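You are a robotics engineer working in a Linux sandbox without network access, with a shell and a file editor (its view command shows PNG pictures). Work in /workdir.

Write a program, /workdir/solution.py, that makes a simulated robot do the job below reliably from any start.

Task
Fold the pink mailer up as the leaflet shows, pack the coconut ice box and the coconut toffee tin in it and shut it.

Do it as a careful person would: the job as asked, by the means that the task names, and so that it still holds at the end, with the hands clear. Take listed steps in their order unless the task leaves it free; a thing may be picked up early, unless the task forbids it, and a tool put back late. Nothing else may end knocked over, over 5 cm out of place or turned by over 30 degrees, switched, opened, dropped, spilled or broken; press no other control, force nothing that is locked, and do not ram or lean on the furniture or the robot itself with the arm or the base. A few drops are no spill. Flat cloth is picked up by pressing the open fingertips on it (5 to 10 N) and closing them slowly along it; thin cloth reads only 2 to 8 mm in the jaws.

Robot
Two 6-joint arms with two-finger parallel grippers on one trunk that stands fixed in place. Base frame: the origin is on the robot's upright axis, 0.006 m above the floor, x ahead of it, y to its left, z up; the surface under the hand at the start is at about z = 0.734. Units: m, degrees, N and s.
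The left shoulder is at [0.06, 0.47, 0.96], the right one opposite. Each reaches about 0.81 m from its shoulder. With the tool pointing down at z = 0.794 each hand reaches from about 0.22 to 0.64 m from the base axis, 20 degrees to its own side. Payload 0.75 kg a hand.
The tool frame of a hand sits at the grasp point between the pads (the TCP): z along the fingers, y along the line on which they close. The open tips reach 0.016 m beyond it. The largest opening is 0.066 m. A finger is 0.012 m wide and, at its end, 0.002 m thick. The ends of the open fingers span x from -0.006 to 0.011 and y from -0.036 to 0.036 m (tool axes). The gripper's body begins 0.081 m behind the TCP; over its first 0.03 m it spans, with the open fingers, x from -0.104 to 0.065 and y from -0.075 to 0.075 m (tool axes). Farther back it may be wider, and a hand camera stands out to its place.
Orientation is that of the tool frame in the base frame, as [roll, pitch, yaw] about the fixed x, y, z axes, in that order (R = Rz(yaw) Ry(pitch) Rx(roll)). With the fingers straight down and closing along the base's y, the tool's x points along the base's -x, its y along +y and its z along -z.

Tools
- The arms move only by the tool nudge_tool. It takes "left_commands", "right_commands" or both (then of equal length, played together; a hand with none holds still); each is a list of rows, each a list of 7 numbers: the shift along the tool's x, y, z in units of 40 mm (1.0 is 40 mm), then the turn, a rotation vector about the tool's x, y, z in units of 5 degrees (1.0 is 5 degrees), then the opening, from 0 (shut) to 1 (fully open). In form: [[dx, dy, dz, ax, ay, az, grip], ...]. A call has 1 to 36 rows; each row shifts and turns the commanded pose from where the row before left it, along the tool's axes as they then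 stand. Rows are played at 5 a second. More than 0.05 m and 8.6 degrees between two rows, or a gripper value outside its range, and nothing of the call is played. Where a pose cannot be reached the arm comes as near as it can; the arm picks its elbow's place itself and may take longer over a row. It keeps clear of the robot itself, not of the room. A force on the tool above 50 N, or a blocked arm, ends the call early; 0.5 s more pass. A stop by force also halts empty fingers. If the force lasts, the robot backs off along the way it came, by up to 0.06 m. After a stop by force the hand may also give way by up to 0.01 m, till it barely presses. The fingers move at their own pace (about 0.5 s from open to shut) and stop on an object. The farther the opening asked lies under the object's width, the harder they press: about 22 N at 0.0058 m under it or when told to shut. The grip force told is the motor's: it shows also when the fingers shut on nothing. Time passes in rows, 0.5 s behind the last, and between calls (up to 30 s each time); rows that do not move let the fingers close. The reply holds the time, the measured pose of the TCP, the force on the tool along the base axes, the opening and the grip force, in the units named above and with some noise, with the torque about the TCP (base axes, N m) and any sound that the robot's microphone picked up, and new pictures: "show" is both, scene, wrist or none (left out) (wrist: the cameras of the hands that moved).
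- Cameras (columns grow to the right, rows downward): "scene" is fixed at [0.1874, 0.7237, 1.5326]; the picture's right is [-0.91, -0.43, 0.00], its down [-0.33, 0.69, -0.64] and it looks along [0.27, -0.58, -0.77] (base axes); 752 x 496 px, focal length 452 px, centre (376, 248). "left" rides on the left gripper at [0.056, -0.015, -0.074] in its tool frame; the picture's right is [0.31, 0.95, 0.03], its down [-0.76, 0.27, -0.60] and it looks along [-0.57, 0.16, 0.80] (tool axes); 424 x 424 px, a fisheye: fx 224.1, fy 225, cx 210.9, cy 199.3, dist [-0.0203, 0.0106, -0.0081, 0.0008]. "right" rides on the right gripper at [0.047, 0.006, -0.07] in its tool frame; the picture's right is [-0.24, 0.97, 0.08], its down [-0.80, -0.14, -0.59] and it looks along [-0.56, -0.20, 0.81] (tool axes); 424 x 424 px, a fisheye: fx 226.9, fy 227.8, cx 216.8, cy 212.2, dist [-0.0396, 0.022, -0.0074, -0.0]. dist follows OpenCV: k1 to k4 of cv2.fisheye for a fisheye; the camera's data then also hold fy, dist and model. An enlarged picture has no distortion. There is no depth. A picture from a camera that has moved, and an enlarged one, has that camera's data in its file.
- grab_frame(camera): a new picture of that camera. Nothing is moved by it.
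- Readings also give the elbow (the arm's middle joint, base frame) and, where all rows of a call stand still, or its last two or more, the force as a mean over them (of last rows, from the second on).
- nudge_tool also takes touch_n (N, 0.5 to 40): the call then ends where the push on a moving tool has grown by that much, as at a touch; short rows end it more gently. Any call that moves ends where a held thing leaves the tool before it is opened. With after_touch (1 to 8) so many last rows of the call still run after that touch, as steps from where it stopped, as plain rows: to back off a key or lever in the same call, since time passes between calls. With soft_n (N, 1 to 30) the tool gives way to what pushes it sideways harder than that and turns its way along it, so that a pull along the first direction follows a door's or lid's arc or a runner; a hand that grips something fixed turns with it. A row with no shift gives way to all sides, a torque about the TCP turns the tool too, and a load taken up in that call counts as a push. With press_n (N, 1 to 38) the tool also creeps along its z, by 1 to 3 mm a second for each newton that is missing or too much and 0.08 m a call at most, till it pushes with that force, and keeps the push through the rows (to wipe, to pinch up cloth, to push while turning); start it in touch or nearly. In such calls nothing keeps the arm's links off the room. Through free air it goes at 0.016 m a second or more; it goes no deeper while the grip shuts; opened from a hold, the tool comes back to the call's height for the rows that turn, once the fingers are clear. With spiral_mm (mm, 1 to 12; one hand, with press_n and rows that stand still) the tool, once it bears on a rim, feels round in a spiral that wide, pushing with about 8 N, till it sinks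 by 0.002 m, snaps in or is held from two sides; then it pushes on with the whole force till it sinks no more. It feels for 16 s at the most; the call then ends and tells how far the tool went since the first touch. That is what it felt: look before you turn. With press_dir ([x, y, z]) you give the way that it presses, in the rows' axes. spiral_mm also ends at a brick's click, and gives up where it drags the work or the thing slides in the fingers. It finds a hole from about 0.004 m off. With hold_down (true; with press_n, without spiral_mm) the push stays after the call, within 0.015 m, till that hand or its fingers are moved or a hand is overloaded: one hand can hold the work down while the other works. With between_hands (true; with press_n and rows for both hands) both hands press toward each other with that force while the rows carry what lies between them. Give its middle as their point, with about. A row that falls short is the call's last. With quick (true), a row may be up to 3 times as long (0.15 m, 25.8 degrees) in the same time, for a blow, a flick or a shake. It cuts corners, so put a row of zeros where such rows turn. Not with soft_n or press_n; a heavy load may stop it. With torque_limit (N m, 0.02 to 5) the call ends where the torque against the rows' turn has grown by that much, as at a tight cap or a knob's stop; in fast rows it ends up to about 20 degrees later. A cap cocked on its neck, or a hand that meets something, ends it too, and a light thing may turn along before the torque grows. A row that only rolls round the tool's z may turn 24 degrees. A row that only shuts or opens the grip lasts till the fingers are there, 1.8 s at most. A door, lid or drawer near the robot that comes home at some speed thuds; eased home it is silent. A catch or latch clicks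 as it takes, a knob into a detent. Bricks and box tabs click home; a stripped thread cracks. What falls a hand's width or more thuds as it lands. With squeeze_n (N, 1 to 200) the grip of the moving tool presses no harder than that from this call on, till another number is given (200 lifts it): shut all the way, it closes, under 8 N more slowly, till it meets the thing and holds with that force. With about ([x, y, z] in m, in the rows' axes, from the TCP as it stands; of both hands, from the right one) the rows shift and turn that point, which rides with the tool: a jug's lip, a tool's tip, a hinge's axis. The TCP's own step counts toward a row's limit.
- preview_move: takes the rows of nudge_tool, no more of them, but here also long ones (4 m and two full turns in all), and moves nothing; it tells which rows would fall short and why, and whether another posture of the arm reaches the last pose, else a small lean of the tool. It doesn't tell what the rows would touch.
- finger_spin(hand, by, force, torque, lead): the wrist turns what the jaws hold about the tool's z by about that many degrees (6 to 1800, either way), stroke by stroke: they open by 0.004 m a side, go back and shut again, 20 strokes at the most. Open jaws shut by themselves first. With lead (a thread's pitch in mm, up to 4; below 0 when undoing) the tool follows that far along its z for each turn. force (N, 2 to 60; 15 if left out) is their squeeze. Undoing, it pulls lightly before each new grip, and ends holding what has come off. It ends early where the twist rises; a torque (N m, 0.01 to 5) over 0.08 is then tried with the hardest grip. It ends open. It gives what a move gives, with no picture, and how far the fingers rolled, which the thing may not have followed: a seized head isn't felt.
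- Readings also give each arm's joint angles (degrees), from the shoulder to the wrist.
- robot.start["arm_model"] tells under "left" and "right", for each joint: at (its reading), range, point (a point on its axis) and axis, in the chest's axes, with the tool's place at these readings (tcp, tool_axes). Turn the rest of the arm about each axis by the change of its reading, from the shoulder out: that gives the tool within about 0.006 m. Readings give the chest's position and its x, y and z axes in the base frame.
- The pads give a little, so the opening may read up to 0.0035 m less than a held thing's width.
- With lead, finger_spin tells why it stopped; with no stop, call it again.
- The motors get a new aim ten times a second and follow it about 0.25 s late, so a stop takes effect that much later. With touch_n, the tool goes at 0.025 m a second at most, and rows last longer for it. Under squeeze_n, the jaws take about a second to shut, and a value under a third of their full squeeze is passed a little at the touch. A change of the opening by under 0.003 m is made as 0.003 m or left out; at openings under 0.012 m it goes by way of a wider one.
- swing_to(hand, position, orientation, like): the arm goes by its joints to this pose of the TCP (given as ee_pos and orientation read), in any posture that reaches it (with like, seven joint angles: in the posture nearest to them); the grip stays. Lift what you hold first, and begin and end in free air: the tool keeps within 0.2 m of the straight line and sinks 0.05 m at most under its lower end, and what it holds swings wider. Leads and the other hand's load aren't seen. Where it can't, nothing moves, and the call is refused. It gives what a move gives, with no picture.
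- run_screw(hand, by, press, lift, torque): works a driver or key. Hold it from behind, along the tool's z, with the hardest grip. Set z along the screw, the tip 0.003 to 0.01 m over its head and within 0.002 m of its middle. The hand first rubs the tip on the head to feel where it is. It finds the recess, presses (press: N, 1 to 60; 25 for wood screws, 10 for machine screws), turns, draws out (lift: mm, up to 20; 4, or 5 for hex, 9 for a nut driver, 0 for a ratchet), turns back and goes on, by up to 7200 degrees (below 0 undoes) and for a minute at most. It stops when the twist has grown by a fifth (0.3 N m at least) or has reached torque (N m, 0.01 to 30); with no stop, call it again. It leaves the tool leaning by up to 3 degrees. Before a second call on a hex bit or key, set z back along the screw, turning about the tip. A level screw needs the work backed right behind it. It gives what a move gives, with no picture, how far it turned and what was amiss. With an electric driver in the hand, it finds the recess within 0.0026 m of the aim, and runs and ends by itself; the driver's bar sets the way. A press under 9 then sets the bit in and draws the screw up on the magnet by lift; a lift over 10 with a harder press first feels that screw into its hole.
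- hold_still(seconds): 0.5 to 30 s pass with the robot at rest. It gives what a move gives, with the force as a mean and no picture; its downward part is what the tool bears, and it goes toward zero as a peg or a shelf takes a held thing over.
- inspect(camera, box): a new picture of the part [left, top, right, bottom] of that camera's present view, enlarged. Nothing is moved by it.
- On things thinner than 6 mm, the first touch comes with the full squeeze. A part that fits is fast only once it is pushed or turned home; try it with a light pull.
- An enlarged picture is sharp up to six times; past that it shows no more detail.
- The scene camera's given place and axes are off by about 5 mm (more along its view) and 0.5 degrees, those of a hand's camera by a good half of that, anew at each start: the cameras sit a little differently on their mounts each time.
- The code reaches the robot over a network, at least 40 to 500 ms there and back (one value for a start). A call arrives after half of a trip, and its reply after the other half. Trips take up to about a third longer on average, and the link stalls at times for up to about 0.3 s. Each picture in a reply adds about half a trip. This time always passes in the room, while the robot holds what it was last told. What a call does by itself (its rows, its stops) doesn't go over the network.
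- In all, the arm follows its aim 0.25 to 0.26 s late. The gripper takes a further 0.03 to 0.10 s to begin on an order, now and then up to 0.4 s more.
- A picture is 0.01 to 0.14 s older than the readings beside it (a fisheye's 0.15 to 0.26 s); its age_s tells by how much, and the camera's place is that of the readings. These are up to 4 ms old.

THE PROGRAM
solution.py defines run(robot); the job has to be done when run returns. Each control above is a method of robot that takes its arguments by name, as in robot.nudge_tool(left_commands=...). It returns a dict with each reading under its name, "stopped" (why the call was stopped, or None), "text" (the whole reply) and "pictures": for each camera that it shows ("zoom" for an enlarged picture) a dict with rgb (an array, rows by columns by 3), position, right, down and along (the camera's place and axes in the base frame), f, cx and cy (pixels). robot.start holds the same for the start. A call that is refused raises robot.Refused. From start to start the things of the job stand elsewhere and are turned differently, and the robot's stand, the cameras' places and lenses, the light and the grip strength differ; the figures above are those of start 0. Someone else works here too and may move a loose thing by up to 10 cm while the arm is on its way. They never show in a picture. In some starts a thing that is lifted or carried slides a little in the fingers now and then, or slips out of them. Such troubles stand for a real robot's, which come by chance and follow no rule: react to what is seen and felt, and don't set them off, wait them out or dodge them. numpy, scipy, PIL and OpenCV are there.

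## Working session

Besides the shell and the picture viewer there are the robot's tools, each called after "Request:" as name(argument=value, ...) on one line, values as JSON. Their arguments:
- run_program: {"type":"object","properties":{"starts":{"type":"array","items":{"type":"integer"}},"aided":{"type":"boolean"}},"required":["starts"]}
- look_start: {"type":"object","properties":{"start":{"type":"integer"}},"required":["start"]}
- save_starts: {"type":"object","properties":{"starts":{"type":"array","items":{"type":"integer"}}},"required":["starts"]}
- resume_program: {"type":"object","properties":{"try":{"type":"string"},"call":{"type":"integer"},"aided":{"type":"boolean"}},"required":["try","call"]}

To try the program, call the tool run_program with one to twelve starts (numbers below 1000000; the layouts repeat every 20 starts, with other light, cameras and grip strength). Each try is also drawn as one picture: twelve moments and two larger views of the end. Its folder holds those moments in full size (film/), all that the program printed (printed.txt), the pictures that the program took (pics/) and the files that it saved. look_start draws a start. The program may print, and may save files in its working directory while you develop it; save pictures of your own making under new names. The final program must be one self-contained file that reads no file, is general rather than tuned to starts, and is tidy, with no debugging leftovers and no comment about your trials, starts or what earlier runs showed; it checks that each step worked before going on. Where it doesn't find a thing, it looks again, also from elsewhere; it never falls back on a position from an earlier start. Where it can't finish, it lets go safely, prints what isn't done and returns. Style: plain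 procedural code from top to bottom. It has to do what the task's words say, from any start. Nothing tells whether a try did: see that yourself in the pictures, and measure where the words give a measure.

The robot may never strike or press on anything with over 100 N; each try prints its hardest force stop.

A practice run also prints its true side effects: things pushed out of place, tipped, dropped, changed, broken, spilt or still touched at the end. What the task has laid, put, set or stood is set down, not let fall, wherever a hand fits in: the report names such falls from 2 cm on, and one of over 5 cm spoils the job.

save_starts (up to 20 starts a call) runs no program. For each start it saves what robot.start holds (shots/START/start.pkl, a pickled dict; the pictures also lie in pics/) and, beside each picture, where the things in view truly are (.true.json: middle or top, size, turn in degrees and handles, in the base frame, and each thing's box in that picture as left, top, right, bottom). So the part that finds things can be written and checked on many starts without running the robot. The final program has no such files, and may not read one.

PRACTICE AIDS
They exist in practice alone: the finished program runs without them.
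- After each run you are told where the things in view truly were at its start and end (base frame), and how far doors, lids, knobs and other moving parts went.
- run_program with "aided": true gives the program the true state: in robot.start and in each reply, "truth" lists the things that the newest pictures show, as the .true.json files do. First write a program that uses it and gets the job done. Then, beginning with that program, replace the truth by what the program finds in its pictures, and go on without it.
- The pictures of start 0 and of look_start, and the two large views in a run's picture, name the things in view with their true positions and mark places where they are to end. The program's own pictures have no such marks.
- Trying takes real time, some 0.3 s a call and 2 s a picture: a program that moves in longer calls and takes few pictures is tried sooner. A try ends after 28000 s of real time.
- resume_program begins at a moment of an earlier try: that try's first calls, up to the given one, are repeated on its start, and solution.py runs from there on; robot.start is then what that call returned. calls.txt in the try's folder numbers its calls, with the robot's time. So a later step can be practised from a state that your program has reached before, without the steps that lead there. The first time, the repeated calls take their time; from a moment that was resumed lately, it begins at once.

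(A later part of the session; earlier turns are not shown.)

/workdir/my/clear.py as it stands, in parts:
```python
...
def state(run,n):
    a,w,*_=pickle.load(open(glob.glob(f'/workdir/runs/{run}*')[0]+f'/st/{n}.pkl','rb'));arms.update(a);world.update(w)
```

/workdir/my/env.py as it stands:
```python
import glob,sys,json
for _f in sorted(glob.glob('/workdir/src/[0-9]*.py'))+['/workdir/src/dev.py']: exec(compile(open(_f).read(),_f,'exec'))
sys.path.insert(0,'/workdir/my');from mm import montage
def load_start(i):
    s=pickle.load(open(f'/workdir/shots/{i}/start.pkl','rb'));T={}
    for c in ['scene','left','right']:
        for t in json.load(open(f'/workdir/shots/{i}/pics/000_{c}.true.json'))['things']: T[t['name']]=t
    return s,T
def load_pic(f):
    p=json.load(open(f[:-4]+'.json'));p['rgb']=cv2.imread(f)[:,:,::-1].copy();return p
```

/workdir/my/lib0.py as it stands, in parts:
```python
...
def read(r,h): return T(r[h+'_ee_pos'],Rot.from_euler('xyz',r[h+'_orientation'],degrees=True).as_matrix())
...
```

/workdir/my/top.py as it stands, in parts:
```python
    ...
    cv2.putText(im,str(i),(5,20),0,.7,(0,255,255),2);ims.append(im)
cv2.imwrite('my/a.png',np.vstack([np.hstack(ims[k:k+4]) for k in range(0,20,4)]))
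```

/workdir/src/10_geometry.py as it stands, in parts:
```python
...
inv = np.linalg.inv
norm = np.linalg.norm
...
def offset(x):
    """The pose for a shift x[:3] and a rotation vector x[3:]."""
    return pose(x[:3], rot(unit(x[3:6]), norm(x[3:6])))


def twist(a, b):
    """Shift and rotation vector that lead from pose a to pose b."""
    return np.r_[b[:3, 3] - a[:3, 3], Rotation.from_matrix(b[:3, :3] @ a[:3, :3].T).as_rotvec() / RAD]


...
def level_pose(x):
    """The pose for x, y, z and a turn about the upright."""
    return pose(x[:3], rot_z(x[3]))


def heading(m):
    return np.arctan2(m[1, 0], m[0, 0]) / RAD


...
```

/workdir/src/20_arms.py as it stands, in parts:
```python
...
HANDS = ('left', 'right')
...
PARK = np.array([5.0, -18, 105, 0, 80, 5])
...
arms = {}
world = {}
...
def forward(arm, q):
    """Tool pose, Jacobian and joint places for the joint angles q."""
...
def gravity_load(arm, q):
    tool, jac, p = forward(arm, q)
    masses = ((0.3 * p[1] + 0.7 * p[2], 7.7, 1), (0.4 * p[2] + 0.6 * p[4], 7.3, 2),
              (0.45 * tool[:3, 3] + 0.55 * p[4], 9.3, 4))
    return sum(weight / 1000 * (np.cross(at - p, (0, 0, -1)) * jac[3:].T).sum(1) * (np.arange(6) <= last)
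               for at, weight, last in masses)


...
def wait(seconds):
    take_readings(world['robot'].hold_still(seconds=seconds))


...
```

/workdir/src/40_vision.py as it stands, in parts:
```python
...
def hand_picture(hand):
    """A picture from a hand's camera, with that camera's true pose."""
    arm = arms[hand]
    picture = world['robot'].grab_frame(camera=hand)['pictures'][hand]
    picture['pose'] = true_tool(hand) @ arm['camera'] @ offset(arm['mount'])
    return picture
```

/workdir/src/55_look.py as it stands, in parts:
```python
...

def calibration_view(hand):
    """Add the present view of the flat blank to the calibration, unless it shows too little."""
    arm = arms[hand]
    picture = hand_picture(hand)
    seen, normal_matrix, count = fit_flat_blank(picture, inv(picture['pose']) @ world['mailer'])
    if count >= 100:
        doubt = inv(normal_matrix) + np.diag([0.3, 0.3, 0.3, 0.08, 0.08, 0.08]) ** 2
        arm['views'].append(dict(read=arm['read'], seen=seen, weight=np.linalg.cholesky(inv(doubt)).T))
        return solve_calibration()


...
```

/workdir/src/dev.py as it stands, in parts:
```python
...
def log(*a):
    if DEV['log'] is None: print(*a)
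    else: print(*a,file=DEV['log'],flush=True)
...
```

Request:
run_program(starts=[4,8,11,1], aided=true)

```text
start 4: the program ran to its end; ended at 767 s after 410 calls; force stops 0; side effects: none; picture: runs/033_start4/film.png
truly, at the start (base frame, m): pink mailer middle [0.318, 0.199, 0.74], turned -71.0 degrees; coconut ice box middle [0.446, -0.172, 0.752], turned -95.0 degrees; pink mailer inside top [0.322, 0.2, 0.741], turned -71.0 degrees; coconut toffee tin middle [0.357, -0.174, 0.751], turned -47.0 degrees; pink mailer back wall middle [0.401, 0.227, 0.74], turned to -0.0 degrees (shut 90.0, open 0.0); black sweets tray middle [0.401, -0.175, 0.744], turned -74.0 degrees; pink mailer right back ear middle [0.433, 0.127, 0.74], turned to 0.0 degrees (shut 90.0, open 0.0); pink mailer right outer wall middle [0.354, 0.09, 0.74], turned to -0.0 degrees (shut 90.0, open 0.0); pink mailer left back ear middle [0.367, 0.326, 0.74], turned to 0.0 degrees (shut 90.0, open 0.0); pink mailer left outer wall middle [0.281, 0.308, 0.74], turned to -0.0 degrees (shut 90.0, open 0.0); pink mailer front wall middle [0.235, 0.171, 0.74], turned to 0.0 degrees (shut 90.0, open 0.0); pink mailer lid middle [0.483, 0.255, 0.74], turned to -0.0 degrees (shut 90.0, open 0.0); pink mailer right inner wall middle [0.377, 0.025, 0.74], turned to 0.0 degrees (shut 90.0, open 0.0); pink mailer right wall top middle [0.366, 0.057, 0.74], turned to 0.0 degrees (shut 90.0, open 0.0); pink mailer left wall top middle [0.27, 0.341, 0.74], turned to 0.0 degrees (shut 90.0, open 0.0); pink mailer right lid wing middle [0.514, 0.165, 0.74], turned to 0.0 degrees (shut 90.0, open 0.0)
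truly, at the end (base frame, m): pink mailer middle [0.331, 0.109, 0.74], turned -50.0 degrees; coconut ice box middle [0.301, 0.131, 0.751], turned -137.0 degrees; pink mailer inside top [0.334, 0.112, 0.741], turned -50.0 degrees; coconut toffee tin middle [0.357, 0.088, 0.75], turned -1.0 degrees; pink mailer left lid wing middle [0.299, 0.202, 0.856], turned to 31.0 degrees (shut 90.0, open 0.0); pink mailer tuck flap middle [0.342, 0.118, 0.922], turned to 59.7 degrees (shut 90.0, open 0.0); pink mailer right lid wing middle [0.408, 0.062, 0.855], turned to 54.3 degrees (shut 90.0, open 0.0); pink mailer lid middle [0.367, 0.14, 0.857], turned to 6.2 degrees (shut 90.0, open 0.0); pink mailer right inner wall middle [0.396, 0.032, 0.797], turned to 87.0 degrees (shut 90.0, open 0.0); pink mailer right wall top middle [0.415, 0.01, 0.786], turned to 35.6 degrees (shut 90.0, open 0.0); pink mailer left back ear middle [0.302, 0.19, 0.77], turned to 88.4 degrees (shut 90.0, open 0.0); pink mailer right front ear middle [0.357, 0.029, 0.771], turned to 94.3 degrees (shut 90.0, open 0.0); pink mailer right outer wall middle [0.4, 0.028, 0.762], turned to 42.8 degrees (shut 90.0, open 0.0); pink mailer left front ear middle [0.251, 0.153, 0.771], turned to 77.2 degrees (shut 90.0, open 0.0); pink mailer back wall middle [0.374, 0.145, 0.772], turned to 91.4 degrees (shut 90.0, open 0.0); pink mailer right back ear middle [0.407, 0.067, 0.77], turned to 87.4 degrees (shut 90.0, open 0.0)
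truly, parts that move: pink mailer back wall turns from 90 (shut) to 0 (open) degrees: -0 at the start, -0.2 to 150.2 on the way, 91.4 at the end; pink mailer right back ear turns from 90 (shut) to 0 (open) degrees: 0 at the start, -36.8 to 141.9 on the way, 87.4 at the end; pink mailer right outer wall turns from 90 (shut) to 0 (open) degrees: -0 at the start, -5.8 to 90.6 on the way, 42.8 at the end; pink mailer left back ear turns from 90 (shut) to 0 (open) degrees: 0 at the start, -39.9 to 151.7 on the way, 88.4 at the end; pink mailer left outer wall turns from 90 (shut) to 0 (open) degrees: -0 at the start, -0.1 to 4.9 on the way, 0.1 at the end; pink mailer front wall turns from 90 (shut) to 0 (open) degrees: 0 at the start, 0 to 149.8 on the way, 89.1 at the end; pink mailer lid turns from 90 (shut) to 0 (open) degrees: -0 at the start, -0.7 to 21.3 on the way, 6.2 at the end; pink mailer right inner wall turns from 90 (shut) to 0 (open) degrees: 0 at the start, -0.1 to 115.1 on the way, 87 at the end

start 8: the program ran to its end; ended at 730 s after 397 calls; force stops 1, the hardest at 52 N; side effects: gift lid is still touched; gift flap is still touched; gift right inner is still touched; gift right dust is still touched; picture: runs/033_start8/film.png
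truly, at the start (base frame, m): pink mailer middle [0.352, 0.136, 0.734], turned -121.0 degrees; coconut ice box middle [0.358, -0.223, 0.747], turned 90.0 degrees; pink mailer inside top [0.355, 0.134, 0.736], turned -121.0 degrees; coconut toffee tin middle [0.429, -0.244, 0.746], turned 128.0 degrees; black sweets tray middle [0.399, -0.221, 0.739], turned 74.0 degrees; pink mailer right inner wall middle [0.256, -0.021, 0.734], turned to 0.0 degrees (shut 90.0, open 0.0); pink mailer right back ear middle [0.371, 0.001, 0.734], turned to 0.0 degrees (shut 90.0, open 0.0); pink mailer right wall top middle [0.274, 0.008, 0.734], turned to 0.0 degrees (shut 90.0, open 0.0); pink mailer right lid wing middle [0.451, -0.036, 0.734], turned to 0.0 degrees (shut 90.0, open 0.0); pink mailer right outer wall middle [0.292, 0.038, 0.734], turned to -0.0 degrees (shut 90.0, open 0.0); pink mailer right front ear middle [0.223, 0.092, 0.734], turned to -0.0 degrees (shut 90.0, open 0.0); pink mailer front wall middle [0.277, 0.182, 0.734], turned to 0.0 degrees (shut 90.0, open 0.0); pink mailer back wall middle [0.427, 0.09, 0.734], turned to -0.0 degrees (shut 90.0, open 0.0); pink mailer lid middle [0.501, 0.045, 0.734], turned to -0.0 degrees (shut 90.0, open 0.0); pink mailer left front ear middle [0.333, 0.271, 0.734], turned to -0.0 degrees (shut 90.0, open 0.0); pink mailer tuck flap middle [0.571, 0.002, 0.734], turned to -0.0 degrees (shut 90.0, open 0.0)
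truly, at the end (base frame, m): pink mailer middle [0.343, 0.099, 0.734], turned -74.0 degrees; coconut ice box middle [0.333, 0.125, 0.746], turned 24.0 degrees; pink mailer inside top [0.347, 0.1, 0.736], turned -74.0 degrees; coconut toffee tin middle [0.374, 0.073, 0.745], turned 43.0 degrees; pink mailer right inner wall middle [0.366, 0.014, 0.796], turned to 91.7 degrees (shut 90.0, open 0.0); pink mailer right wall top middle [0.375, -0.015, 0.79], turned to 27.7 degrees (shut 90.0, open 0.0); pink mailer right lid wing middle [0.38, 0.028, 0.841], turned to 74.6 degrees (shut 90.0, open 0.0); pink mailer tuck flap middle [0.35, 0.101, 0.925], turned to 4.9 degrees (shut 90.0, open 0.0); pink mailer right outer wall middle [0.37, 0.002, 0.761], turned to 56.2 degrees (shut 90.0, open 0.0); pink mailer lid middle [0.379, 0.109, 0.849], turned to 20.7 degrees (shut 90.0, open 0.0); pink mailer right back ear middle [0.394, 0.037, 0.765], turned to 104.5 degrees (shut 90.0, open 0.0); pink mailer right front ear middle [0.329, 0.022, 0.765], turned to 112.5 degrees (shut 90.0, open 0.0); pink mailer left lid wing middle [0.339, 0.172, 0.841], turned to 93.1 degrees (shut 90.0, open 0.0); pink mailer back wall middle [0.397, 0.114, 0.766], turned to 89.5 degrees (shut 90.0, open 0.0); pink mailer front wall middle [0.288, 0.084, 0.765], turned to 89.5 degrees (shut 90.0, open 0.0); pink mailer left front ear middle [0.288, 0.173, 0.765], turned to 76.3 degrees (shut 90.0, open 0.0)
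truly, parts that move: pink mailer right inner wall turns from 90 (shut) to 0 (open) degrees: 0 at the start, 0 to 113.7 on the way, 91.7 at the end; pink mailer right back ear turns from 90 (shut) to 0 (open) degrees: 0 at the start, -27.8 to 146.4 on the way, 104.5 at the end; pink mailer right wall top turns from 90 (shut) to 0 (open) degrees: 0 at the start, -0.1 to 62.4 on the way, 27.7 at the end; pink mailer right lid wing turns from 90 (shut) to 0 (open) degrees: 0 at the start, 0 to 120.9 on the way, 74.6 at the end; pink mailer right outer wall turns from 90 (shut) to 0 (open) degrees: -0 at the start, -7.8 to 90.7 on the way, 56.2 at the end; pink mailer right front ear turns from 90 (shut) to 0 (open) degrees: -0 at the start, -27.8 to 161.8 on the way, 112.5 at the end; pink mailer front wall turns from 90 (shut) to 0 (open) degrees: 0 at the start, 0 to 148.4 on the way, 89.5 at the end; pink mailer back wall turns from 90 (shut) to 0 (open) degrees: -0 at the start, -0.2 to 148.2 on the way, 89.5 at the end

start 11: the program ran to its end; ended at 346 s after 168 calls; force stops 0; side effects: gift front is still touched; picture: runs/033_start11/film.png
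truly, at the start (base frame, m): pink mailer middle [0.398, 0.296, 0.748], turned -49.0 degrees; coconut ice box middle [0.517, -0.139, 0.76], turned 135.0 degrees; pink mailer inside top [0.401, 0.298, 0.749], turned -49.0 degrees; coconut toffee tin middle [0.466, -0.18, 0.759], turned -48.0 degrees; pink mailer back wall middle [0.464, 0.353, 0.748], turned to -0.0 degrees (shut 90.0, open 0.0); pink mailer left back ear middle [0.394, 0.432, 0.748], turned to 0.0 degrees (shut 90.0, open 0.0); pink mailer left outer wall middle [0.322, 0.382, 0.748], turned to -0.0 degrees (shut 90.0, open 0.0); pink mailer left wall top middle [0.299, 0.409, 0.748], turned to 0.0 degrees (shut 90.0, open 0.0); pink mailer lid middle [0.529, 0.41, 0.748], turned to -0.0 degrees (shut 90.0, open 0.0); pink mailer front wall middle [0.332, 0.238, 0.748], turned to 0.0 degrees (shut 90.0, open 0.0); pink mailer right back ear middle [0.532, 0.273, 0.748], turned to 0.0 degrees (shut 90.0, open 0.0); pink mailer left lid wing middle [0.467, 0.482, 0.748], turned to 0.0 degrees (shut 90.0, open 0.0); pink mailer left front ear middle [0.263, 0.318, 0.748], turned to -0.0 degrees (shut 90.0, open 0.0); pink mailer right outer wall middle [0.473, 0.209, 0.748], turned to -0.0 degrees (shut 90.0, open 0.0); pink mailer left inner wall middle [0.277, 0.435, 0.748], turned to 0.0 degrees (shut 90.0, open 0.0); pink mailer right lid wing middle [0.592, 0.338, 0.748], turned to 0.0 degrees (shut 90.0, open 0.0)
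truly, at the end (base frame, m): pink mailer middle [0.37, 0.124, 0.748], turned -97.0 degrees; coconut ice box middle [0.517, -0.139, 0.76], turned 135.0 degrees; pink mailer inside top [0.374, 0.123, 0.749], turned -97.0 degrees; coconut toffee tin middle [0.466, -0.18, 0.759], turned -48.0 degrees; pink mailer left front ear middle [0.348, 0.205, 0.778], turned to 94.6 degrees (shut 90.0, open 0.0); pink mailer front wall middle [0.314, 0.131, 0.779], turned to 90.0 degrees (shut 90.0, open 0.0); pink mailer left outer wall middle [0.384, 0.238, 0.748], turned to 0.4 degrees (shut 90.0, open 0.0); pink mailer left back ear middle [0.423, 0.199, 0.785], turned to 87.7 degrees (shut 90.0, open 0.0); pink mailer left wall top middle [0.388, 0.273, 0.748], turned to 0.1 degrees (shut 90.0, open 0.0); pink mailer back wall middle [0.437, 0.115, 0.777], turned to 69.3 degrees (shut 90.0, open 0.0); pink mailer right lid wing middle [0.455, 0.017, 0.858], turned to 0.7 degrees (shut 90.0, open 0.0); pink mailer right front ear middle [0.295, 0.028, 0.778], turned to -12.0 degrees (shut 90.0, open 0.0); pink mailer left inner wall middle [0.393, 0.307, 0.748], turned to 0.0 degrees (shut 90.0, open 0.0); pink mailer lid middle [0.467, 0.112, 0.858], turned to 0.1 degrees (shut 90.0, open 0.0); pink mailer left lid wing middle [0.479, 0.206, 0.858], turned to 0.0 degrees (shut 90.0, open 0.0); pink mailer right outer wall middle [0.355, 0.01, 0.748], turned to 0.0 degrees (shut 90.0, open 0.0)
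truly, parts that move: pink mailer back wall turns from 90 (shut) to 0 (open) degrees: -0 at the start, -0.1 to 147.3 on the way, 69.3 at the end; pink mailer left back ear turns from 90 (shut) to 0 (open) degrees: 0 at the start, -37.1 to 149.3 on the way, 87.7 at the end; pink mailer left outer wall turns from 90 (shut) to 0 (open) degrees: -0 at the start, -0 to 2.6 on the way, 0.4 at the end; pink mailer left wall top turns from 90 (shut) to 0 (open) degrees: 0 at the start, 0 to 0.2 on the way, 0.1 at the end; pink mailer lid turns from 90 (shut) to 0 (open) degrees: -0 at the start, -0 to 0.5 on the way, 0.1 at the end; pink mailer front wall turns from 90 (shut) to 0 (open) degrees: 0 at the start, 0 to 147.3 on the way, 90 at the end; pink mailer right back ear turns from 90 (shut) to 0 (open) degrees: 0 at the start, -26.7 to 0.8 on the way, -12.6 at the end; pink mailer left lid wing turns from 90 (shut) to 0 (open) degrees: 0 at the start, 0 to 0 on the way, 0 at the end

start 1: the program ran to its end; ended at 234 s after 146 calls; force stops 0; side effects: gift right side is still touched; gift right inner is still touched; picture: runs/033_start1/film.png
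truly, at the start (base frame, m): pink mailer middle [0.305, 0.019, 0.741], turned -109.0 degrees; coconut ice box middle [0.367, -0.392, 0.753], turned -161.0 degrees; pink mailer inside top [0.309, 0.018, 0.743], turned -109.0 degrees; coconut toffee tin middle [0.418, -0.315, 0.753], turned 25.0 degrees; pink mailer back wall middle [0.389, -0.009, 0.741], turned to -0.0 degrees (shut 90.0, open 0.0); pink mailer left back ear middle [0.421, 0.091, 0.741], turned to 0.0 degrees (shut 90.0, open 0.0); pink mailer left outer wall middle [0.342, 0.128, 0.741], turned to -0.0 degrees (shut 90.0, open 0.0); pink mailer left wall top middle [0.353, 0.161, 0.741], turned to 0.0 degrees (shut 90.0, open 0.0); pink mailer front wall middle [0.222, 0.047, 0.741], turned to 0.0 degrees (shut 90.0, open 0.0); pink mailer lid middle [0.47, -0.037, 0.741], turned to -0.0 degrees (shut 90.0, open 0.0); pink mailer right back ear middle [0.354, -0.108, 0.741], turned to 0.0 degrees (shut 90.0, open 0.0); pink mailer left lid wing middle [0.501, 0.053, 0.741], turned to 0.0 degrees (shut 90.0, open 0.0); pink mailer left front ear middle [0.257, 0.147, 0.741], turned to -0.0 degrees (shut 90.0, open 0.0); pink mailer right outer wall middle [0.268, -0.09, 0.741], turned to -0.0 degrees (shut 90.0, open 0.0); pink mailer left inner wall middle [0.364, 0.194, 0.741], turned to 0.0 degrees (shut 90.0, open 0.0); pink mailer right lid wing middle [0.44, -0.127, 0.741], turned to 0.0 degrees (shut 90.0, open 0.0)
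truly, at the end (base frame, m): pink mailer middle [0.311, 0.013, 0.741], turned -110.0 degrees; coconut ice box middle [0.367, -0.392, 0.753], turned -161.0 degrees; pink mailer inside top [0.315, 0.012, 0.743], turned -110.0 degrees; coconut toffee tin middle [0.418, -0.315, 0.753], turned 25.0 degrees; pink mailer right wall top middle [0.26, -0.128, 0.741], turned to 0.1 degrees (shut 90.0, open 0.0); pink mailer right outer wall middle [0.272, -0.095, 0.741], turned to -0.0 degrees (shut 90.0, open 0.0); pink mailer right inner wall middle [0.248, -0.16, 0.741], turned to -0.0 degrees (shut 90.0, open 0.0); pink mailer left front ear middle [0.266, 0.142, 0.741], turned to 0.0 degrees (shut 90.0, open 0.0); pink mailer right back ear middle [0.356, -0.115, 0.741], turned to 0.0 degrees (shut 90.0, open 0.0); pink mailer right front ear middle [0.194, -0.056, 0.741], turned to -0.0 degrees (shut 90.0, open 0.0); pink mailer left wall top middle [0.363, 0.154, 0.741], turned to 0.0 degrees (shut 90.0, open 0.0); pink mailer left outer wall middle [0.351, 0.121, 0.741], turned to -0.0 degrees (shut 90.0, open 0.0); pink mailer left inner wall middle [0.374, 0.186, 0.741], turned to -0.0 degrees (shut 90.0, open 0.0); pink mailer front wall middle [0.229, 0.043, 0.741], turned to 0.0 degrees (shut 90.0, open 0.0); pink mailer back wall middle [0.394, -0.017, 0.741], turned to 0.0 degrees (shut 90.0, open 0.0); pink mailer right lid wing middle [0.443, -0.136, 0.741], turned to 0.0 degrees (shut 90.0, open 0.0)
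truly, parts that move: pink mailer back wall turns from 90 (shut) to 0 (open) degrees: -0 at the start, -0 to -0 on the way, 0 at the end; pink mailer left back ear turns from 90 (shut) to 0 (open) degrees: 0 at the start, 0 to 0 on the way, 0 at the end; pink mailer left outer wall turns from 90 (shut) to 0 (open) degrees: -0 at the start, -0 to -0 on the way, -0 at the end; pink mailer left wall top turns from 90 (shut) to 0 (open) degrees: 0 at the start, 0 to 0 on the way, 0 at the end; pink mailer front wall turns from 90 (shut) to 0 (open) degrees: 0 at the start, 0 to 0 on the way, 0 at the end; pink mailer lid turns from 90 (shut) to 0 (open) degrees: -0 at the start, -0 to -0 on the way, 0 at the end; pink mailer right back ear turns from 90 (shut) to 0 (open) degrees: 0 at the start, 0 to 0 on the way, 0 at the end; pink mailer left lid wing turns from 90 (shut) to 0 (open) degrees: 0 at the start, 0 to 0 on the way, 0 at the end
```

```bash
cd /workdir; cat > G <<'E'
#!/bin/bash
# G start pattern : compact log lines of the newest run for that start
d=$(ls -d /workdir/runs/*_start$1 | tail -1); grep -E "${2:-.}" $d/log.txt | sed -E 's/\[ +/[/g; s/ +/ /g; s/\. /  /g; s/ +/ /g; s/\.\]/]/g; s/ \]/]/g' | cut -c1-${W:-150}
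E
chmod +x G; for s in 4 8 11 1; do echo "== $s"; ./G $s "CAL|^[0-9] \[|ABORT|Error| ! " | head -12; done; ./G 1 "shift|LOOK" | head -24
```

```text
== 4
9 [-0 0 -0.2 1.7 -1.7 0.1] [1.7 0.7 -1.3 -0.1 -0.2 -0.2]
9 [-0.3 0.4 -0.6 -0.7 1 -2.3] [-1.7 1.8 6.7 0.1 0.1 0.1]
CAL [4.6 -5.1 0.5 0 0 -0.8] 0.8600737177011651
== 8
9 [-2.4 0.2 -1.1 6.6 1.7 1.9] [0.3 1.8 1 -0 0.2 0.1]
9 [0.2 0.2 -0.1 -1.2 -0.4 4.9] [-1.5 3.4 -0.4 -0.5 0 0.1]
CAL [1.6 -2.8 1.7 0 0 -0.3] 1.309544960876481
 ! 395 ['stopped in row 8 (left hand): the force on the tool passed its limit at 52 N (the readings are from after the stop); the commanded pose is no
ABORT 'lid')
 raise RuntimeError('an arm was stopped on its way')
RuntimeError: an arm was stopped on its way
== 11
9 [0.7 0.2 -0.1 -1.7 1.2 0.3] [1.9 -0.5 -5.2 -0.1 -0.2 -0.2]
7 [-1.3 0.1 0.1 3.6 1.3 -2.9] [-2.5 3.5 -3 0 -0.1 -0]
CAL [-4.7 -0.9 -0.9 0 0 -0.3] 0.8413456610153417
ABORT oach(side, shifted(start, v=out, z=30), *sweep[::4])
 raise RuntimeError(f'the {hand} arm cannot swing there: {refusal}')
RuntimeError: the right arm cannot swing there: it found no way there; nothing moved
== 1
9 [1.4 0.8 -1.5 -3.6 1.2 -1.9] [2.1 -0.7 4.7 0.2 0.1 0]
9 [-0.8 0.3 -1.1 0.8 3 0.9] [-0.7 3.2 -0.9 0.2 0.1 0.1]
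CAL [-2.5 1.1 4.5 0 0 -0.2] 3.3448540314657875
 ! 144 ["left hand out of reach, approached as far as the arm can: row 6 (row 6: the arm would meet the robot's body; short by 0.014 m and 0.0 degrees
ABORT ~~~~~~^^^^^
 raise RuntimeError('an arm was stopped on its way')
RuntimeError: an arm was stopped on its way
LOOK left [-0 0 0 0 0 -0] {}
46 56s shift_blank l [0 73.3 14.2] err [1.1 0.5 0.5] F [-2 1 2] w58.0 [39 34 109 61 38 66]
47 60s shift_blank l [0 73.3 2.2] err [2.2 -0.1 0.7] F [-3 1 2] w28.8 [39 36 109 64 37 63]
48 61s shift_blank l [-0 73.3 8.2] err [0.8 1 0.3] F [4 -2 -4] w28.8 [39 35 109 62 37 65]
49 63s shift_blank l [-0 73.3 52.2] err [2 0.3 1.2] F [3 -2 -2] w58.0 [39 29 109 57 41 72]
LOOK left [0 0 0 0 0 0] {}
55 69s shift_blank l [0 71.3 14.2] err [2.3 -0.5 -0.6] F [-2 1 2] w57.2 [39 35 109 62 37 65]
56 72s shift_blank l [0 71.3 2.2] err [2.8 -0.8 0.4] F [-4 1 2] w29.5 [39 36 108 63 37 64]
57 74s shift_blank l [-0 71.3 8.2] err [0.7 -0.7 0.7] F [3 -2 -4] w29.2 [39 35 109 63 37 65]
58 75s shift_blank l [-0 71.3 52.2] err [0.6 -0.1 0.8] F [1 0 -2] w58.3 [39 29 109 56 41 73]
LOOK left [2 -1 0 0 0 0] {}
64 82s shift_blank l [0 75.3 14.2] err [1.5 0.8 0] F [-3 0 2] w58.0 [38 35 108 61 38 66]
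65 85s shift_blank l [0 75.3 2.2] err [3.7 0.1 0.3] F [-3 1 4] w29.2 [38 37 108 63 37 63]
66 86s shift_blank l [-0 75.3 8.2] err [1 1.1 0.5] F [3 -1 -2] w29.2 [38 35 108 62 38 65]
67 88s shift_blank l [-0 75.3 52.2] err [-0.1 2 1] F [2 -1 -2] w58.0 [38 29 109 56 42 73]
LOOK left [0 0 0 0 0 0] {}
73 94s shift_blank l [0 73.3 14.2] err [0.1 0.3 -0.9] F [-4 1 3] w58.0 [39 35 108 62 38 66]
74 97s shift_blank l [0 73.3 2.2] err [4.2 -0.5 1] F [1 -1 1] w28.8 [39 36 108 64 37 63]
75 98s shift_blank l [-0 73.3 8.2] err [0.4 1.2 0.3] F [4 -1 -4] w28.8 [39 35 108 62 38 65]
76 100s shift_blank l [-0 73.3 52.2] err [0.3 0.8 0.9] F [4 -1 -3] w58.0 [39 29 109 57 41 72]
LOOK left [4 -2 0 0 0 -1] {}
82 106s shift_blank l [0 69.3 14.2] err [0.7 1.1 0.7] F [-3 2 2] w58.0 [39 35 106 60 39 67]
83 110s shift_blank l [0 69.3 2.2] err [2.8 0.3 0.5] F [-4 0 5] w29.2 [39 38 105 62 38 65]
84 111s shift_blank l [-0 69.3 8.2] err [1.9 1.3 1.6] F [3 -1 -3] w29.2 [39 36 106 60 39 67]
```

```bash
cd /workdir && cat > my/t.py <<'E'
exec(open('/workdir/my/env.py').read());exec(open('/workdir/my/clear.py').read())
for s in (1,8):
  state('033_start%d'%s,46)
  for h in HANDS:
    a=arms[h]
    for v in a['views']:
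        C=forward(a,v['read']+a['zero'])[0]@a['camera']@offset(a['mount'])
        print(s,h[0],v['read'].round().astype(int),twist(world['mailer'],C@v['seen']),'%.1f'%norm(v['weight']@twist(np.eye(4),inv(C)@world['mailer']@inv(v['seen']))))
E
python3 my/t.py; ./G 1 " T " | head -3
```

```text
1 l [ 43   5  75   0 100  40] [-2.7 -4.  -0.3  0.  -0.1 -0.2] 6.7
1 l [ 34   0 110  49  29  70] [ 2.2 -4.6  2.3 -0.9 -0.2  0.8] 11.1
1 l [ 34  15 125  84  32 142] [-1.3 -4.5  0.9 -0.9  1.7  1.1] 19.8
1 l [ 44  46  45  50  83 117] [ 5.5  2.2 -2.3 -0.1 -1.  -1. ] 14.0
1 l [ 69  49  47 -25  85  97] [ 1.9  2.7 -0.9  0.7 -1.2 -0.1] 10.3
1 l [ 69  39  45 -36 100 -44] [-1.2  3.2  1.2  0.6 -0.1 -0.2] 6.8
1 l [ 69   4 121 -56  29 -88] [-0.  -2.2  0.7 -0.  -0.7 -0.4] 8.2
1 l [  39   50   40   43   89 -123] [ 2.4  0.5  0.4 -0.3 -0.1 -0.7] 6.5
1 l [ 39  19 106  54  83 -19] [-0.2  3.9 -3.5  0.   0.5  0. ] 8.7
1 r [ 43   5  75   0 100  40] [-4.   1.7 -1.1  0.1 -0.1  0.2] 5.6
1 r [ 35   0 110  44  28  69] [ 2.2  2.3  0.4  0.5 -0.2 -0.4] 5.3
1 r [ 34  15 125  80  32 138] [-0.2  1.9  0.6  0.7  0.9 -0.6] 10.5
1 r [ 44  45  46  45  82 114] [ 1.5 -1.7 -1.5 -0.  -0.6  0.5] 7.0
1 r [ 69  50  46 -30  83  94] [ 1.6 -0.9 -0.6  0.1 -0.7  0. ] 5.4
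1 r [ 70  40  46 -40  98 -46] [-1.  -0.5  0.6  0.  -0.2 -0.1] 3.1
1 r [ 70   5 121 -61  28 -90] [-0.1  1.  -0.2  0.1 -0.5  0.3] 4.8
1 r [  40   50   40   39   87 -126] [ 0.2  0.4 -0.3  0.4 -0.1  0.6] 6.9
1 r [ 40  20 106  50  82 -21] [-0.6 -2.5 -2.9 -0.1  0.  -0.1] 6.3
 T 3 ([0.305, 0.019, 0.741], -19.0, 0) 
 T 61 ([0.307, 0.018, 0.741], -19.0, 0) 
 T 79 ([0.311, 0.016, 0.741], -20.0, 0) Traceback (most recent call last):
  File "/workdir/my/t.py", line 3, in <module>
    state('033_start%d'%s,46)
    ~~~~~^^^^^^^^^^^^^^^^^^^^
  File "<string>", line 66, in state
FileNotFoundError: [Errno 2] No such file or directory: '/workdir/runs/033_start8/st/46.pkl'
```

```bash
cd /workdir && cat > my/t.py <<'E'
exec(open('/workdir/my/env.py').read());exec(open('/workdir/my/clear.py').read())
def st(run,n):
    while True:
        try: return state(run,n)
        except FileNotFoundError: n+=1
sp=np.array([1.3,.5,.6,3.2,1.2,3,2,2,3.5,.25,.25,.25])
for s in (1,8,4,11):
  st('033_start%d'%s,46)
  for h in HANDS:
    a=arms[h];V=a['views'];R=np.array([v['read'] for v in V]);way=np.sign(np.diff(np.vstack([PARK,R]),axis=0));G=np.array([gravity_load(a,q) for q in R])
    for name,f in dict(none=lambda i,e:0,gain=lambda i,e:(R[i]-R.mean(0))*e/100,grav=lambda i,e:G[i]*e,back=lambda i,e:way[i]*e,tilt=lambda i,e:0).items():
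        def res(x):
            M=level_pose(x[12:16])@offset(np.r_[0,0,0,x[16:18]*(name=='tilt'),0])
            return np.hstack([v['weight']@twist(np.eye(4),inv(forward(a,v['read']+x[:6]+f(i,x[16:]))[0]@a['camera']@offset(x[6:12]))@M@inv(v['seen'])) for i,v in enumerate(V)]+[x[:12]/sp,x[16:]/1.5])
        fit=least_squares(res,np.r_[a['zero'],a['mount'],world['mailer'][:3,3],heading(world['mailer']),np.zeros(6)],x_scale='jac')
        if name=='none': print(s,h,'%.0f'%(2*fit.cost),fit.x[:16],end=' ');c0=fit.cost
        else: print(name,'%.0f'%(2*fit.cost),fit.x[16:].round(2).tolist() if fit.cost<c0*.6 else '',end=' ')
    print()
E
python3 my/t.py
```

```text
1 left 1100 [  0.    0.6  -1.3  -3.6   1.3  -1.9   2.2  -0.6   4.1   0.2   0.1   0.  312.9  26.9 745.9 -17.9] gain 752  grav 841  back 400 [-0.11, -0.0, -0.19, -0.49, -0.35, -0.6] tilt 886  
1 right 374 [  0.    0.5  -1.1   0.8   2.9   0.8  -0.5   3.1  -0.9   0.2   0.    0.1 295.6  22.9 742.4 -18.4] gain 225 [0.16, -0.74, -0.8, -0.7, -1.04, -0.14] grav 289  back 131 [-0.16, -0.15, -0.25, -0.32, -0.22, -0.27] tilt 319  
8 left 99 [  0.    0.   -1.1   6.7   1.7   2.    0.4   1.8   0.9   0.    0.1   0.1 338.9 120.3 735.7 -33.6] gain 89  grav 89  back 71  tilt 90  
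8 right 95 [  0.    0.5  -0.3  -1.2  -0.5   5.   -1.5   3.    0.5  -0.5   0.1   0.1 356.9 133.5 731.9 -31.7] gain 66  grav 77  back 56 [-0.01, -0.05, -0.1, -0.15, -0.12, -0.05] tilt 64  
4 left 33 [  0.   -0.2  -0.1   1.7  -1.7   0.1   1.7   0.9  -1.7  -0.1  -0.2  -0.2 322.2 194.3 740.4  18. ] gain 26  grav 30  back 25  tilt 30  
4 right 54 [ -0.    0.6  -0.6  -0.7   0.9  -2.3  -1.6   1.6   6.6   0.    0.1   0.  318.7 194.9 737.2  18.6] gain 38  grav 45  back 41  tilt 37  
11 left 26 [ -0.   -0.1   0.1  -1.7   1.3   0.3   1.9  -0.3  -5.7  -0.2  -0.2  -0.2 395.1 299.6 747.6  41.4] gain 24  grav 24  back 24  tilt 26  
11 right 30 [  0.    0.4   0.1   3.5   1.2  -2.9  -2.3   3.   -2.3   0.   -0.1  -0.1 376.4 303.  740.6  42.1] gain 26  grav 28  back 25  tilt 28  
```

```bash
cd /workdir && python3 - <<'E'
v=open('src/40_vision.py').read()
v=v.replace("""    arm = arms[hand]
    picture = world['robot'].grab_frame""","""    arm = arms[hand]
    wait(0.5)
    picture = world['robot'].grab_frame""")
open('src/40_vision.py','w').write(v)
E
W=170 ./G 4 " T |LOOK" | head -48
```

```text
 T 3 ([0.318, 0.199, 0.74], 19.0, 0) 
LOOK left [0 0 0 0 0 -0] {}
 T 55 ([0.295, 0.116, 0.74], -2.0, 0) 
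LOOK left [-1.7 1.2 0 0 0 0.2] {}
LOOK left [0 0 0 0 0 0] {}
 T 69 ([0.296, 0.115, 0.74], -3.0, 0) 
LOOK left [1 -1 0 0 0 -1] {'left back ear': 0.0}
 T 84 ([0.422, 0.128, 0.74], -16.0, 0) LFE=1 LO=1 RT=1
LOOK left [0.5 -2.7 0 0 0 0.2] {'back': 0.0, 'left back ear': -0.2}
 T 91 ([0.422, 0.129, 0.74], -16.0, 0) back=88 RBE=-19
LOOK left [0 1 0 0 0 0] {}
 T 100 ([0.422, 0.128, 0.74], -16.0, 0) back=88 LFE=43 RFE=1 RBE=-19
LOOK left [-0 -1 0 0 0 0] {'left front ear': 42.8}
 T 117 ([0.376, 0.134, 0.74], -1.0, 0) LFE=-4 RFE=-17 RBE=-19
LOOK left [-5.4 -6 0 0 0 -4.8] {'front': 0.1, 'left front ear': -4.0}
 T 129 ([0.378, 0.134, 0.74], -1.0, 0) front=86 back=87 LFE=161 RFE=-17 RBE=-19
 T 135 ([0.378, 0.134, 0.74], -1.0, 0) front=84 back=87 LFE=95 RFE=-17 RBE=-19
LOOK left [2 -0 0 0 0 0] {'left front ear': 94.9}
 T 143 ([0.378, 0.134, 0.74], -1.0, 0) front=84 back=73 LFE=95 LBE=152 RFE=-17 RBE=-19
 T 149 ([0.378, 0.134, 0.74], -1.0, 0) front=84 back=73 LFE=95 LBE=89 RFE=-17 RBE=-19
LOOK left [0 0 0 0 0 0] {'left back ear': 88.9}
 T 159 ([0.379, 0.134, 0.74], -1.0, 0) front=90 back=74 LFE=95 LBE=89 RFE=-17
LOOK right [1 -0 0 0 0 0] {}
 T 167 ([0.381, 0.136, 0.74], 0.0, 0) front=89 back=74 LFE=95 LBE=89 RFE=161 RBE=-19
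 T 173 ([0.381, 0.135, 0.74], -1.0, 0) front=89 back=74 LFE=95 LBE=89 RFE=94
LOOK right [2 1 0 0 0 0] {'right front ear': 94.3}
 T 181 ([0.381, 0.135, 0.74], 0.0, 0) front=89 back=69 LFE=95 LBE=89 RFE=94 RBE=142
 T 187 ([0.381, 0.134, 0.74], -1.0, 0) front=89 back=69 LFE=95 LBE=89 RFE=94 RBE=83
LOOK right [-0 -1 0 0 0 0] {'right back ear': 83.0}
 T 193 ([0.381, 0.137, 0.74], -1.0, 0) front=90 back=70 LFE=95 LBE=89 LO=1 LT=1 RFE=94 RBE=83 RO=17 RT=13 RI=12
 T 195 ([0.382, 0.137, 0.74], 0.0, 0) front=90 back=70 LFE=95 LBE=89 LO=1 LT=1 RFE=94 RBE=83 RO=68 RT=31 RI=9
 T 200 ([0.382, 0.067, 0.74], 4.0, 0) front=89 back=72 LFE=95 LBE=89 LT=1 RFE=94 RBE=89 RO=90 RT=31 RI=113
 T 202 ([0.382, 0.066, 0.74], 3.0, 0) front=88 back=72 LFE=95 LBE=89 LT=1 RFE=94 RBE=89 RO=90 RT=32 RI=114
 T 204 ([0.382, 0.065, 0.74], 3.0, 0) front=88 back=73 LFE=95 LBE=89 RFE=94 RBE=89 RO=90 RT=32 RI=114
 T 206 ([0.382, 0.065, 0.74], 3.0, 0) front=89 back=74 LFE=95 LBE=89 RFE=94 RBE=89 RO=90 RT=33 RI=114
 T 208 ([0.382, 0.065, 0.74], 3.0, 0) front=88 back=74 LFE=95 LBE=89 RFE=94 RBE=89 RO=90 RT=34 RI=114
 T 211 ([0.382, 0.065, 0.74], 3.0, 0) front=89 back=75 LFE=95 LBE=89 RFE=94 RBE=89 RO=90 RT=36 RI=115
 T 215 ([0.38, 0.063, 0.74], 3.0, 0) front=90 back=76 lid=-1 LFE=95 LBE=89 LT=1 LI=1 RFE=94 RT=30 RI=68
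LOOK right [-2.4 -3.1 0 0 0 -0.8] {'right outer': 89.5, 'right inner': 68.5}
 T 220 ([0.381, 0.064, 0.74], 3.0, 0) front=89 back=76 lid=-1 LFE=95 LBE=89 RFE=94 RBE=82 RO=49 RT=32 RI=84
 T 224 ([0.381, 0.064, 0.74], 3.0, 0) front=90 back=77 lid=-1 LFE=95 LBE=89 LT=1 LI=1 RFE=94 RT=30 RI=68
LOOK right [1 1 0 0 0 0] {}
 T 228 ([0.381, 0.064, 0.74], 3.0, 0) front=90 LFE=95 LBE=89 LT=1 LI=1 RFE=94 RO=49 RT=30 RI=68
LOOK right [0 0 0 0 0 0] {}
 T 234 ([0.381, 0.061, 0.74], 2.0, 0) front=91 back=86 LFE=95 LBE=88 RFE=94 RBE=88 RO=77 RT=30 RI=81
LOOK left [-0 -3 0 0 0 -1] {}
 T 240 ([0.387, 0.053, 0.74], 1.0, 0) front=90 back=85 LFE=95 LBE=88 LT=1 LI=1 RFE=94 RBE=83 RO=50 RT=31 RI=73
 T 242 ([0.387, 0.053, 0.74], 1.0, 0) front=90 back=85 LFE=95 LBE=88 RFE=94 RBE=83 RO=50 RT=31 RI=72
```

```bash
cd /workdir && ./G 8 " T |LOOK" | sed -n 2,34p | cut -c1-130; ./G 4 " pack " | head -16; for s in 4 8 11; do ./G $s "shift_b|pin_blank" | sed -n '2,3p;6,7p' | cut -c1-90; done
```

```text
LOOK left [0 -0 0 0 0 -0] {}
 T 55 ([0.312, 0.114, 0.734], -3.0, 0) 
LOOK left [-1.4 1.4 0 0 0 -0.3] {}
 T 62 ([0.313, 0.114, 0.734], -4.0, 0) 
LOOK left [1 -0 0 0 0 -1] {}
 T 69 ([0.314, 0.114, 0.734], -4.0, 0) 
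LOOK left [1 -0 0 0 0 0] {'left back ear': -0.0}
 T 84 ([0.431, 0.09, 0.734], -7.0, 0) LFE=1 LBE=-5 LO=1 RFE=0 RT=1 RI=1
LOOK left [7.3 -13.3 0 0 0 9.7] {'back': 0.0, 'left back ear': -5.4}
 T 91 ([0.431, 0.091, 0.734], -7.0, 0) back=86 RFE=0 RBE=-14 RI=1
LOOK left [0 1 0 0 0 0] {}
 T 100 ([0.431, 0.091, 0.734], -7.0, 0) back=86 LFE=43 RFE=0 RBE=-14 RI=1
LOOK left [0 0 0 0 0 0] {'left front ear': 42.9}
 T 117 ([0.376, 0.092, 0.734], -2.0, 0) LFE=-5 LO=0 RFE=-14 RBE=-14 RT=1 RI=1
LOOK left [-7.7 -4.9 0 0 0 -5.3] {'front': 0.0, 'left front ear': -5.2}
 T 129 ([0.377, 0.092, 0.735], -3.0, 0) front=86 back=86 LFE=160 LBE=-5 LO=0 RFE=-14 RBE=-14 RI=1
 T 135 ([0.377, 0.092, 0.734], -3.0, 0) front=84 back=86 LFE=94 RFE=-13 RBE=-14 RI=1
LOOK left [1 -0 0 0 0 -1] {'left front ear': 94.3}
 T 143 ([0.377, 0.092, 0.734], -3.0, 0) front=84 back=70 LFE=94 LBE=146 RFE=-13 RBE=-14 RI=1
 T 149 ([0.377, 0.092, 0.734], -3.0, 0) front=84 back=70 LFE=94 LBE=86 RFE=-13 RBE=-14 RI=1
LOOK left [0 0 0 0 0 0] {'left back ear': 85.6}
 T 159 ([0.377, 0.092, 0.734], -3.0, 0) front=89 back=70 LFE=94 LBE=86 RFE=-13
LOOK right [0 0 0 0 0 0] {}
 T 167 ([0.378, 0.094, 0.734], -1.0, 0) front=89 back=71 LFE=94 LBE=86 RFE=162 RBE=-14 RI=1
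 T 173 ([0.378, 0.093, 0.734], -2.0, 0) front=89 back=71 LFE=94 LBE=86 RFE=95
LOOK right [1 1 0 0 0 1] {'right front ear': 95.0}
 T 181 ([0.377, 0.092, 0.734], -3.0, 0) front=89 back=69 LFE=94 LBE=86 RFE=95 RBE=146
 T 187 ([0.377, 0.092, 0.734], -3.0, 0) front=89 back=69 LFE=94 LBE=86 RFE=95 RBE=86
LOOK right [-1 -1 0 0 0 -1] {'right back ear': 85.8}
 T 193 ([0.376, 0.095, 0.734], -3.0, 0) front=90 back=69 LFE=94 LBE=85 LO=1 LT=1 RFE=95 RBE=86 RO=18 RT=14 RI=13
 T 195 ([0.376, 0.095, 0.734], -3.0, 0) front=90 back=69 LFE=94 LBE=85 LO=1 LT=1 RFE=95 RBE=86 RO=69 RT=31 RI=10
 T 200 ([0.384, 0.064, 0.735], 3.0, 0) front=90 back=70 LFE=94 LBE=85 LO=1 LT=1 RFE=95 RBE=90 RO=90 RT=27 RI=112
 T 202 ([0.384, 0.062, 0.734], 2.0, 0) front=89 back=70 LFE=94 LBE=85 LO=0 LT=1 RFE=95 RBE=89 RO=90 RT=28 RI=113
273 509s pack r [68.9 -205.3 35.5] err [0.3 -0.7 0.2] F [2 2 1] w57.7 [33 34 95 14 43 122]
274 511s pack r [68.9 -205.3 13.5] err [-0.3 -1 -0.6] F [1 0 2] w57.7 [33 37 96 15 41 121]
275 513s pack r [68.9 -205.3 13.5] err [1.1 -0.6 -0.8] F [2 0 10] w47.3 [33 37 96 15 40 120]
276 515s pack r [68.9 -205.3 43.5] err [0.7 -1.6 -1.6] F [0 -1 -4] w46.9 [33 33 95 14 45 122]
278 529s pack r [-1 28 32.2] err [-0.5 -0.8 -2.2] F [-4 -5 1] w46.9 [61 46 74 0 39 -123]
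279 531s pack r [2 32.1 18.1] err [0.2 -0.4 -0.7] F [-4 -5 2] w46.9 [61 49 72 0 38 -123]
280 533s pack r [2 32.1 18.1] err [0.4 -0 -0.8] F [-3 -4 2] w52.8 [61 49 72 0 38 -124]
282 536s pack r [-20 12 105] err [1.1 0.6 1.7] F [3 5 -1] w52.8 [62 35 80 -1 45 -122]
283 537s pack r [-50 -88 145] err [1.4 0.9 1.2] F [3 4 0] w63.3 [57 15 105 2 39 -128]
295 556s pack r [-16.5 -200.3 33.5] err [-0.3 0.7 -0.2] F [1 1 1] w63.3 [51 27 109 -17 42 -89]
296 558s pack r [-16.5 -200.3 11.5] err [-0.1 0.7 -0.3] F [0 1 2] w63.3 [51 30 109 -18 39 -87]
297 560s pack r [-16.5 -200.3 11.5] err [-0.2 0.9 -1.6] F [1 1 4] w54.6 [51 31 109 -18 38 -87]
298 562s pack r [-16.5 -200.3 41.5] err [-0.1 0.3 0] F [0 -1 -4] w54.6 [51 26 108 -16 43 -89]
300 573s pack r [-1 -23.3 33.5] err [-1.5 0.6 0.9] F [0 2 1] w54.6 [65 60 45 -18 83 -112]
301 576s pack r [2 -27.4 19.4] err [-0.3 0.7 1.5] F [-4 -4 11] w54.6 [65 61 47 -18 80 -112]
302 577s pack r [2 -27.4 19.4] err [1.1 -0.8 0.5] F [2 2 2] w60.5 [64 61 47 -18 80 -112]
49 70s shift_blank l [0 73.3 2.2] err [0.6 -2.9 2] F [-2 4 8] w33.9 [24 23 148 119 32 13]
50 71s shift_blank l [-0 73.3 8.2] err [-2.2 -0 -1.1] F [2 -2 -5] w33.9 [24 22 149 116 31 
59 86s pin_blank r [0 -140 3] err [0.4 0.1 1.5] F [-2 -4 5] w55.3 [54 36 107 65 23 -97]
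60 88s pin_blank r [-3.6 -146.2 -5.8] err [3.9 5.6 9.9] F [1 5 12] w55.3 [54 36 107 65 23 
49 69s shift_blank l [0 73.3 2.2] err [2.1 -1.4 1.6] F [-2 -1 3] w33.8 [25 41 101 38 53 48
50 71s shift_blank l [-0 73.3 8.2] err [0.5 -1.1 1.2] F [6 0 -4] w33.8 [25 40 101 37 53 49
59 85s pin_blank r [0 -140 3] err [-0.7 1.1 2.2] F [-2 -4 4] w55.9 [52 38 104 64 25 -104]
60 86s pin_blank r [-4.9 -145.3 -5.4] err [3.9 6.1 10.2] F [4 6 11] w55.9 [52 38 104 64 25
49 75s shift_blank l [0 73.3 2.2] err [0 -3.6 1.8] F [-3 3 10] w34.0 [6 20 151 130 29 11]
50 77s shift_blank l [-0 73.3 8.2] err [-0.9 -0 -1.1] F [2 -2 -6] w34.3 [6 19 151 127 27 1
59 96s pin_blank r [0 -140 3] err [0.6 0.8 1.8] F [-3 -4 4] w55.5 [51 38 101 52 27 -90]
60 97s pin_blank r [-4 -145.3 -6.3] err [4.5 6.5 10.8] F [2 0 17] w55.5 [51 38 101 53 26 -
```

```bash
cd /workdir && cat > my/t.py <<'E'
exec(open('/workdir/my/env.py').read())
ims=[]
for f in sorted(glob.glob('runs/033_start4/hp/*.pkl')):
    d=pickle.load(open(f,'rb'))
    if 'calibration_view' in d['who'] and len(ims) : continue
    im=d['pic']['rgb'][:,:,::-1].copy();cv2.putText(im,f[-7:-4]+d['hand'][0]+str(d['panels']),(5,20),0,.7,(0,255,255),2);ims.append(cv2.resize(im,(265,265)))
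ims=ims[:1]+ims[2:14]+ims[19:]
ims+=[ims[0]*0]*6
cv2.imwrite('my/a.png',np.vstack([np.hstack(ims[k:k+6]) for k in (0,6,12,18)]))
E
python3 my/t.py
```

```text
(no output)
```

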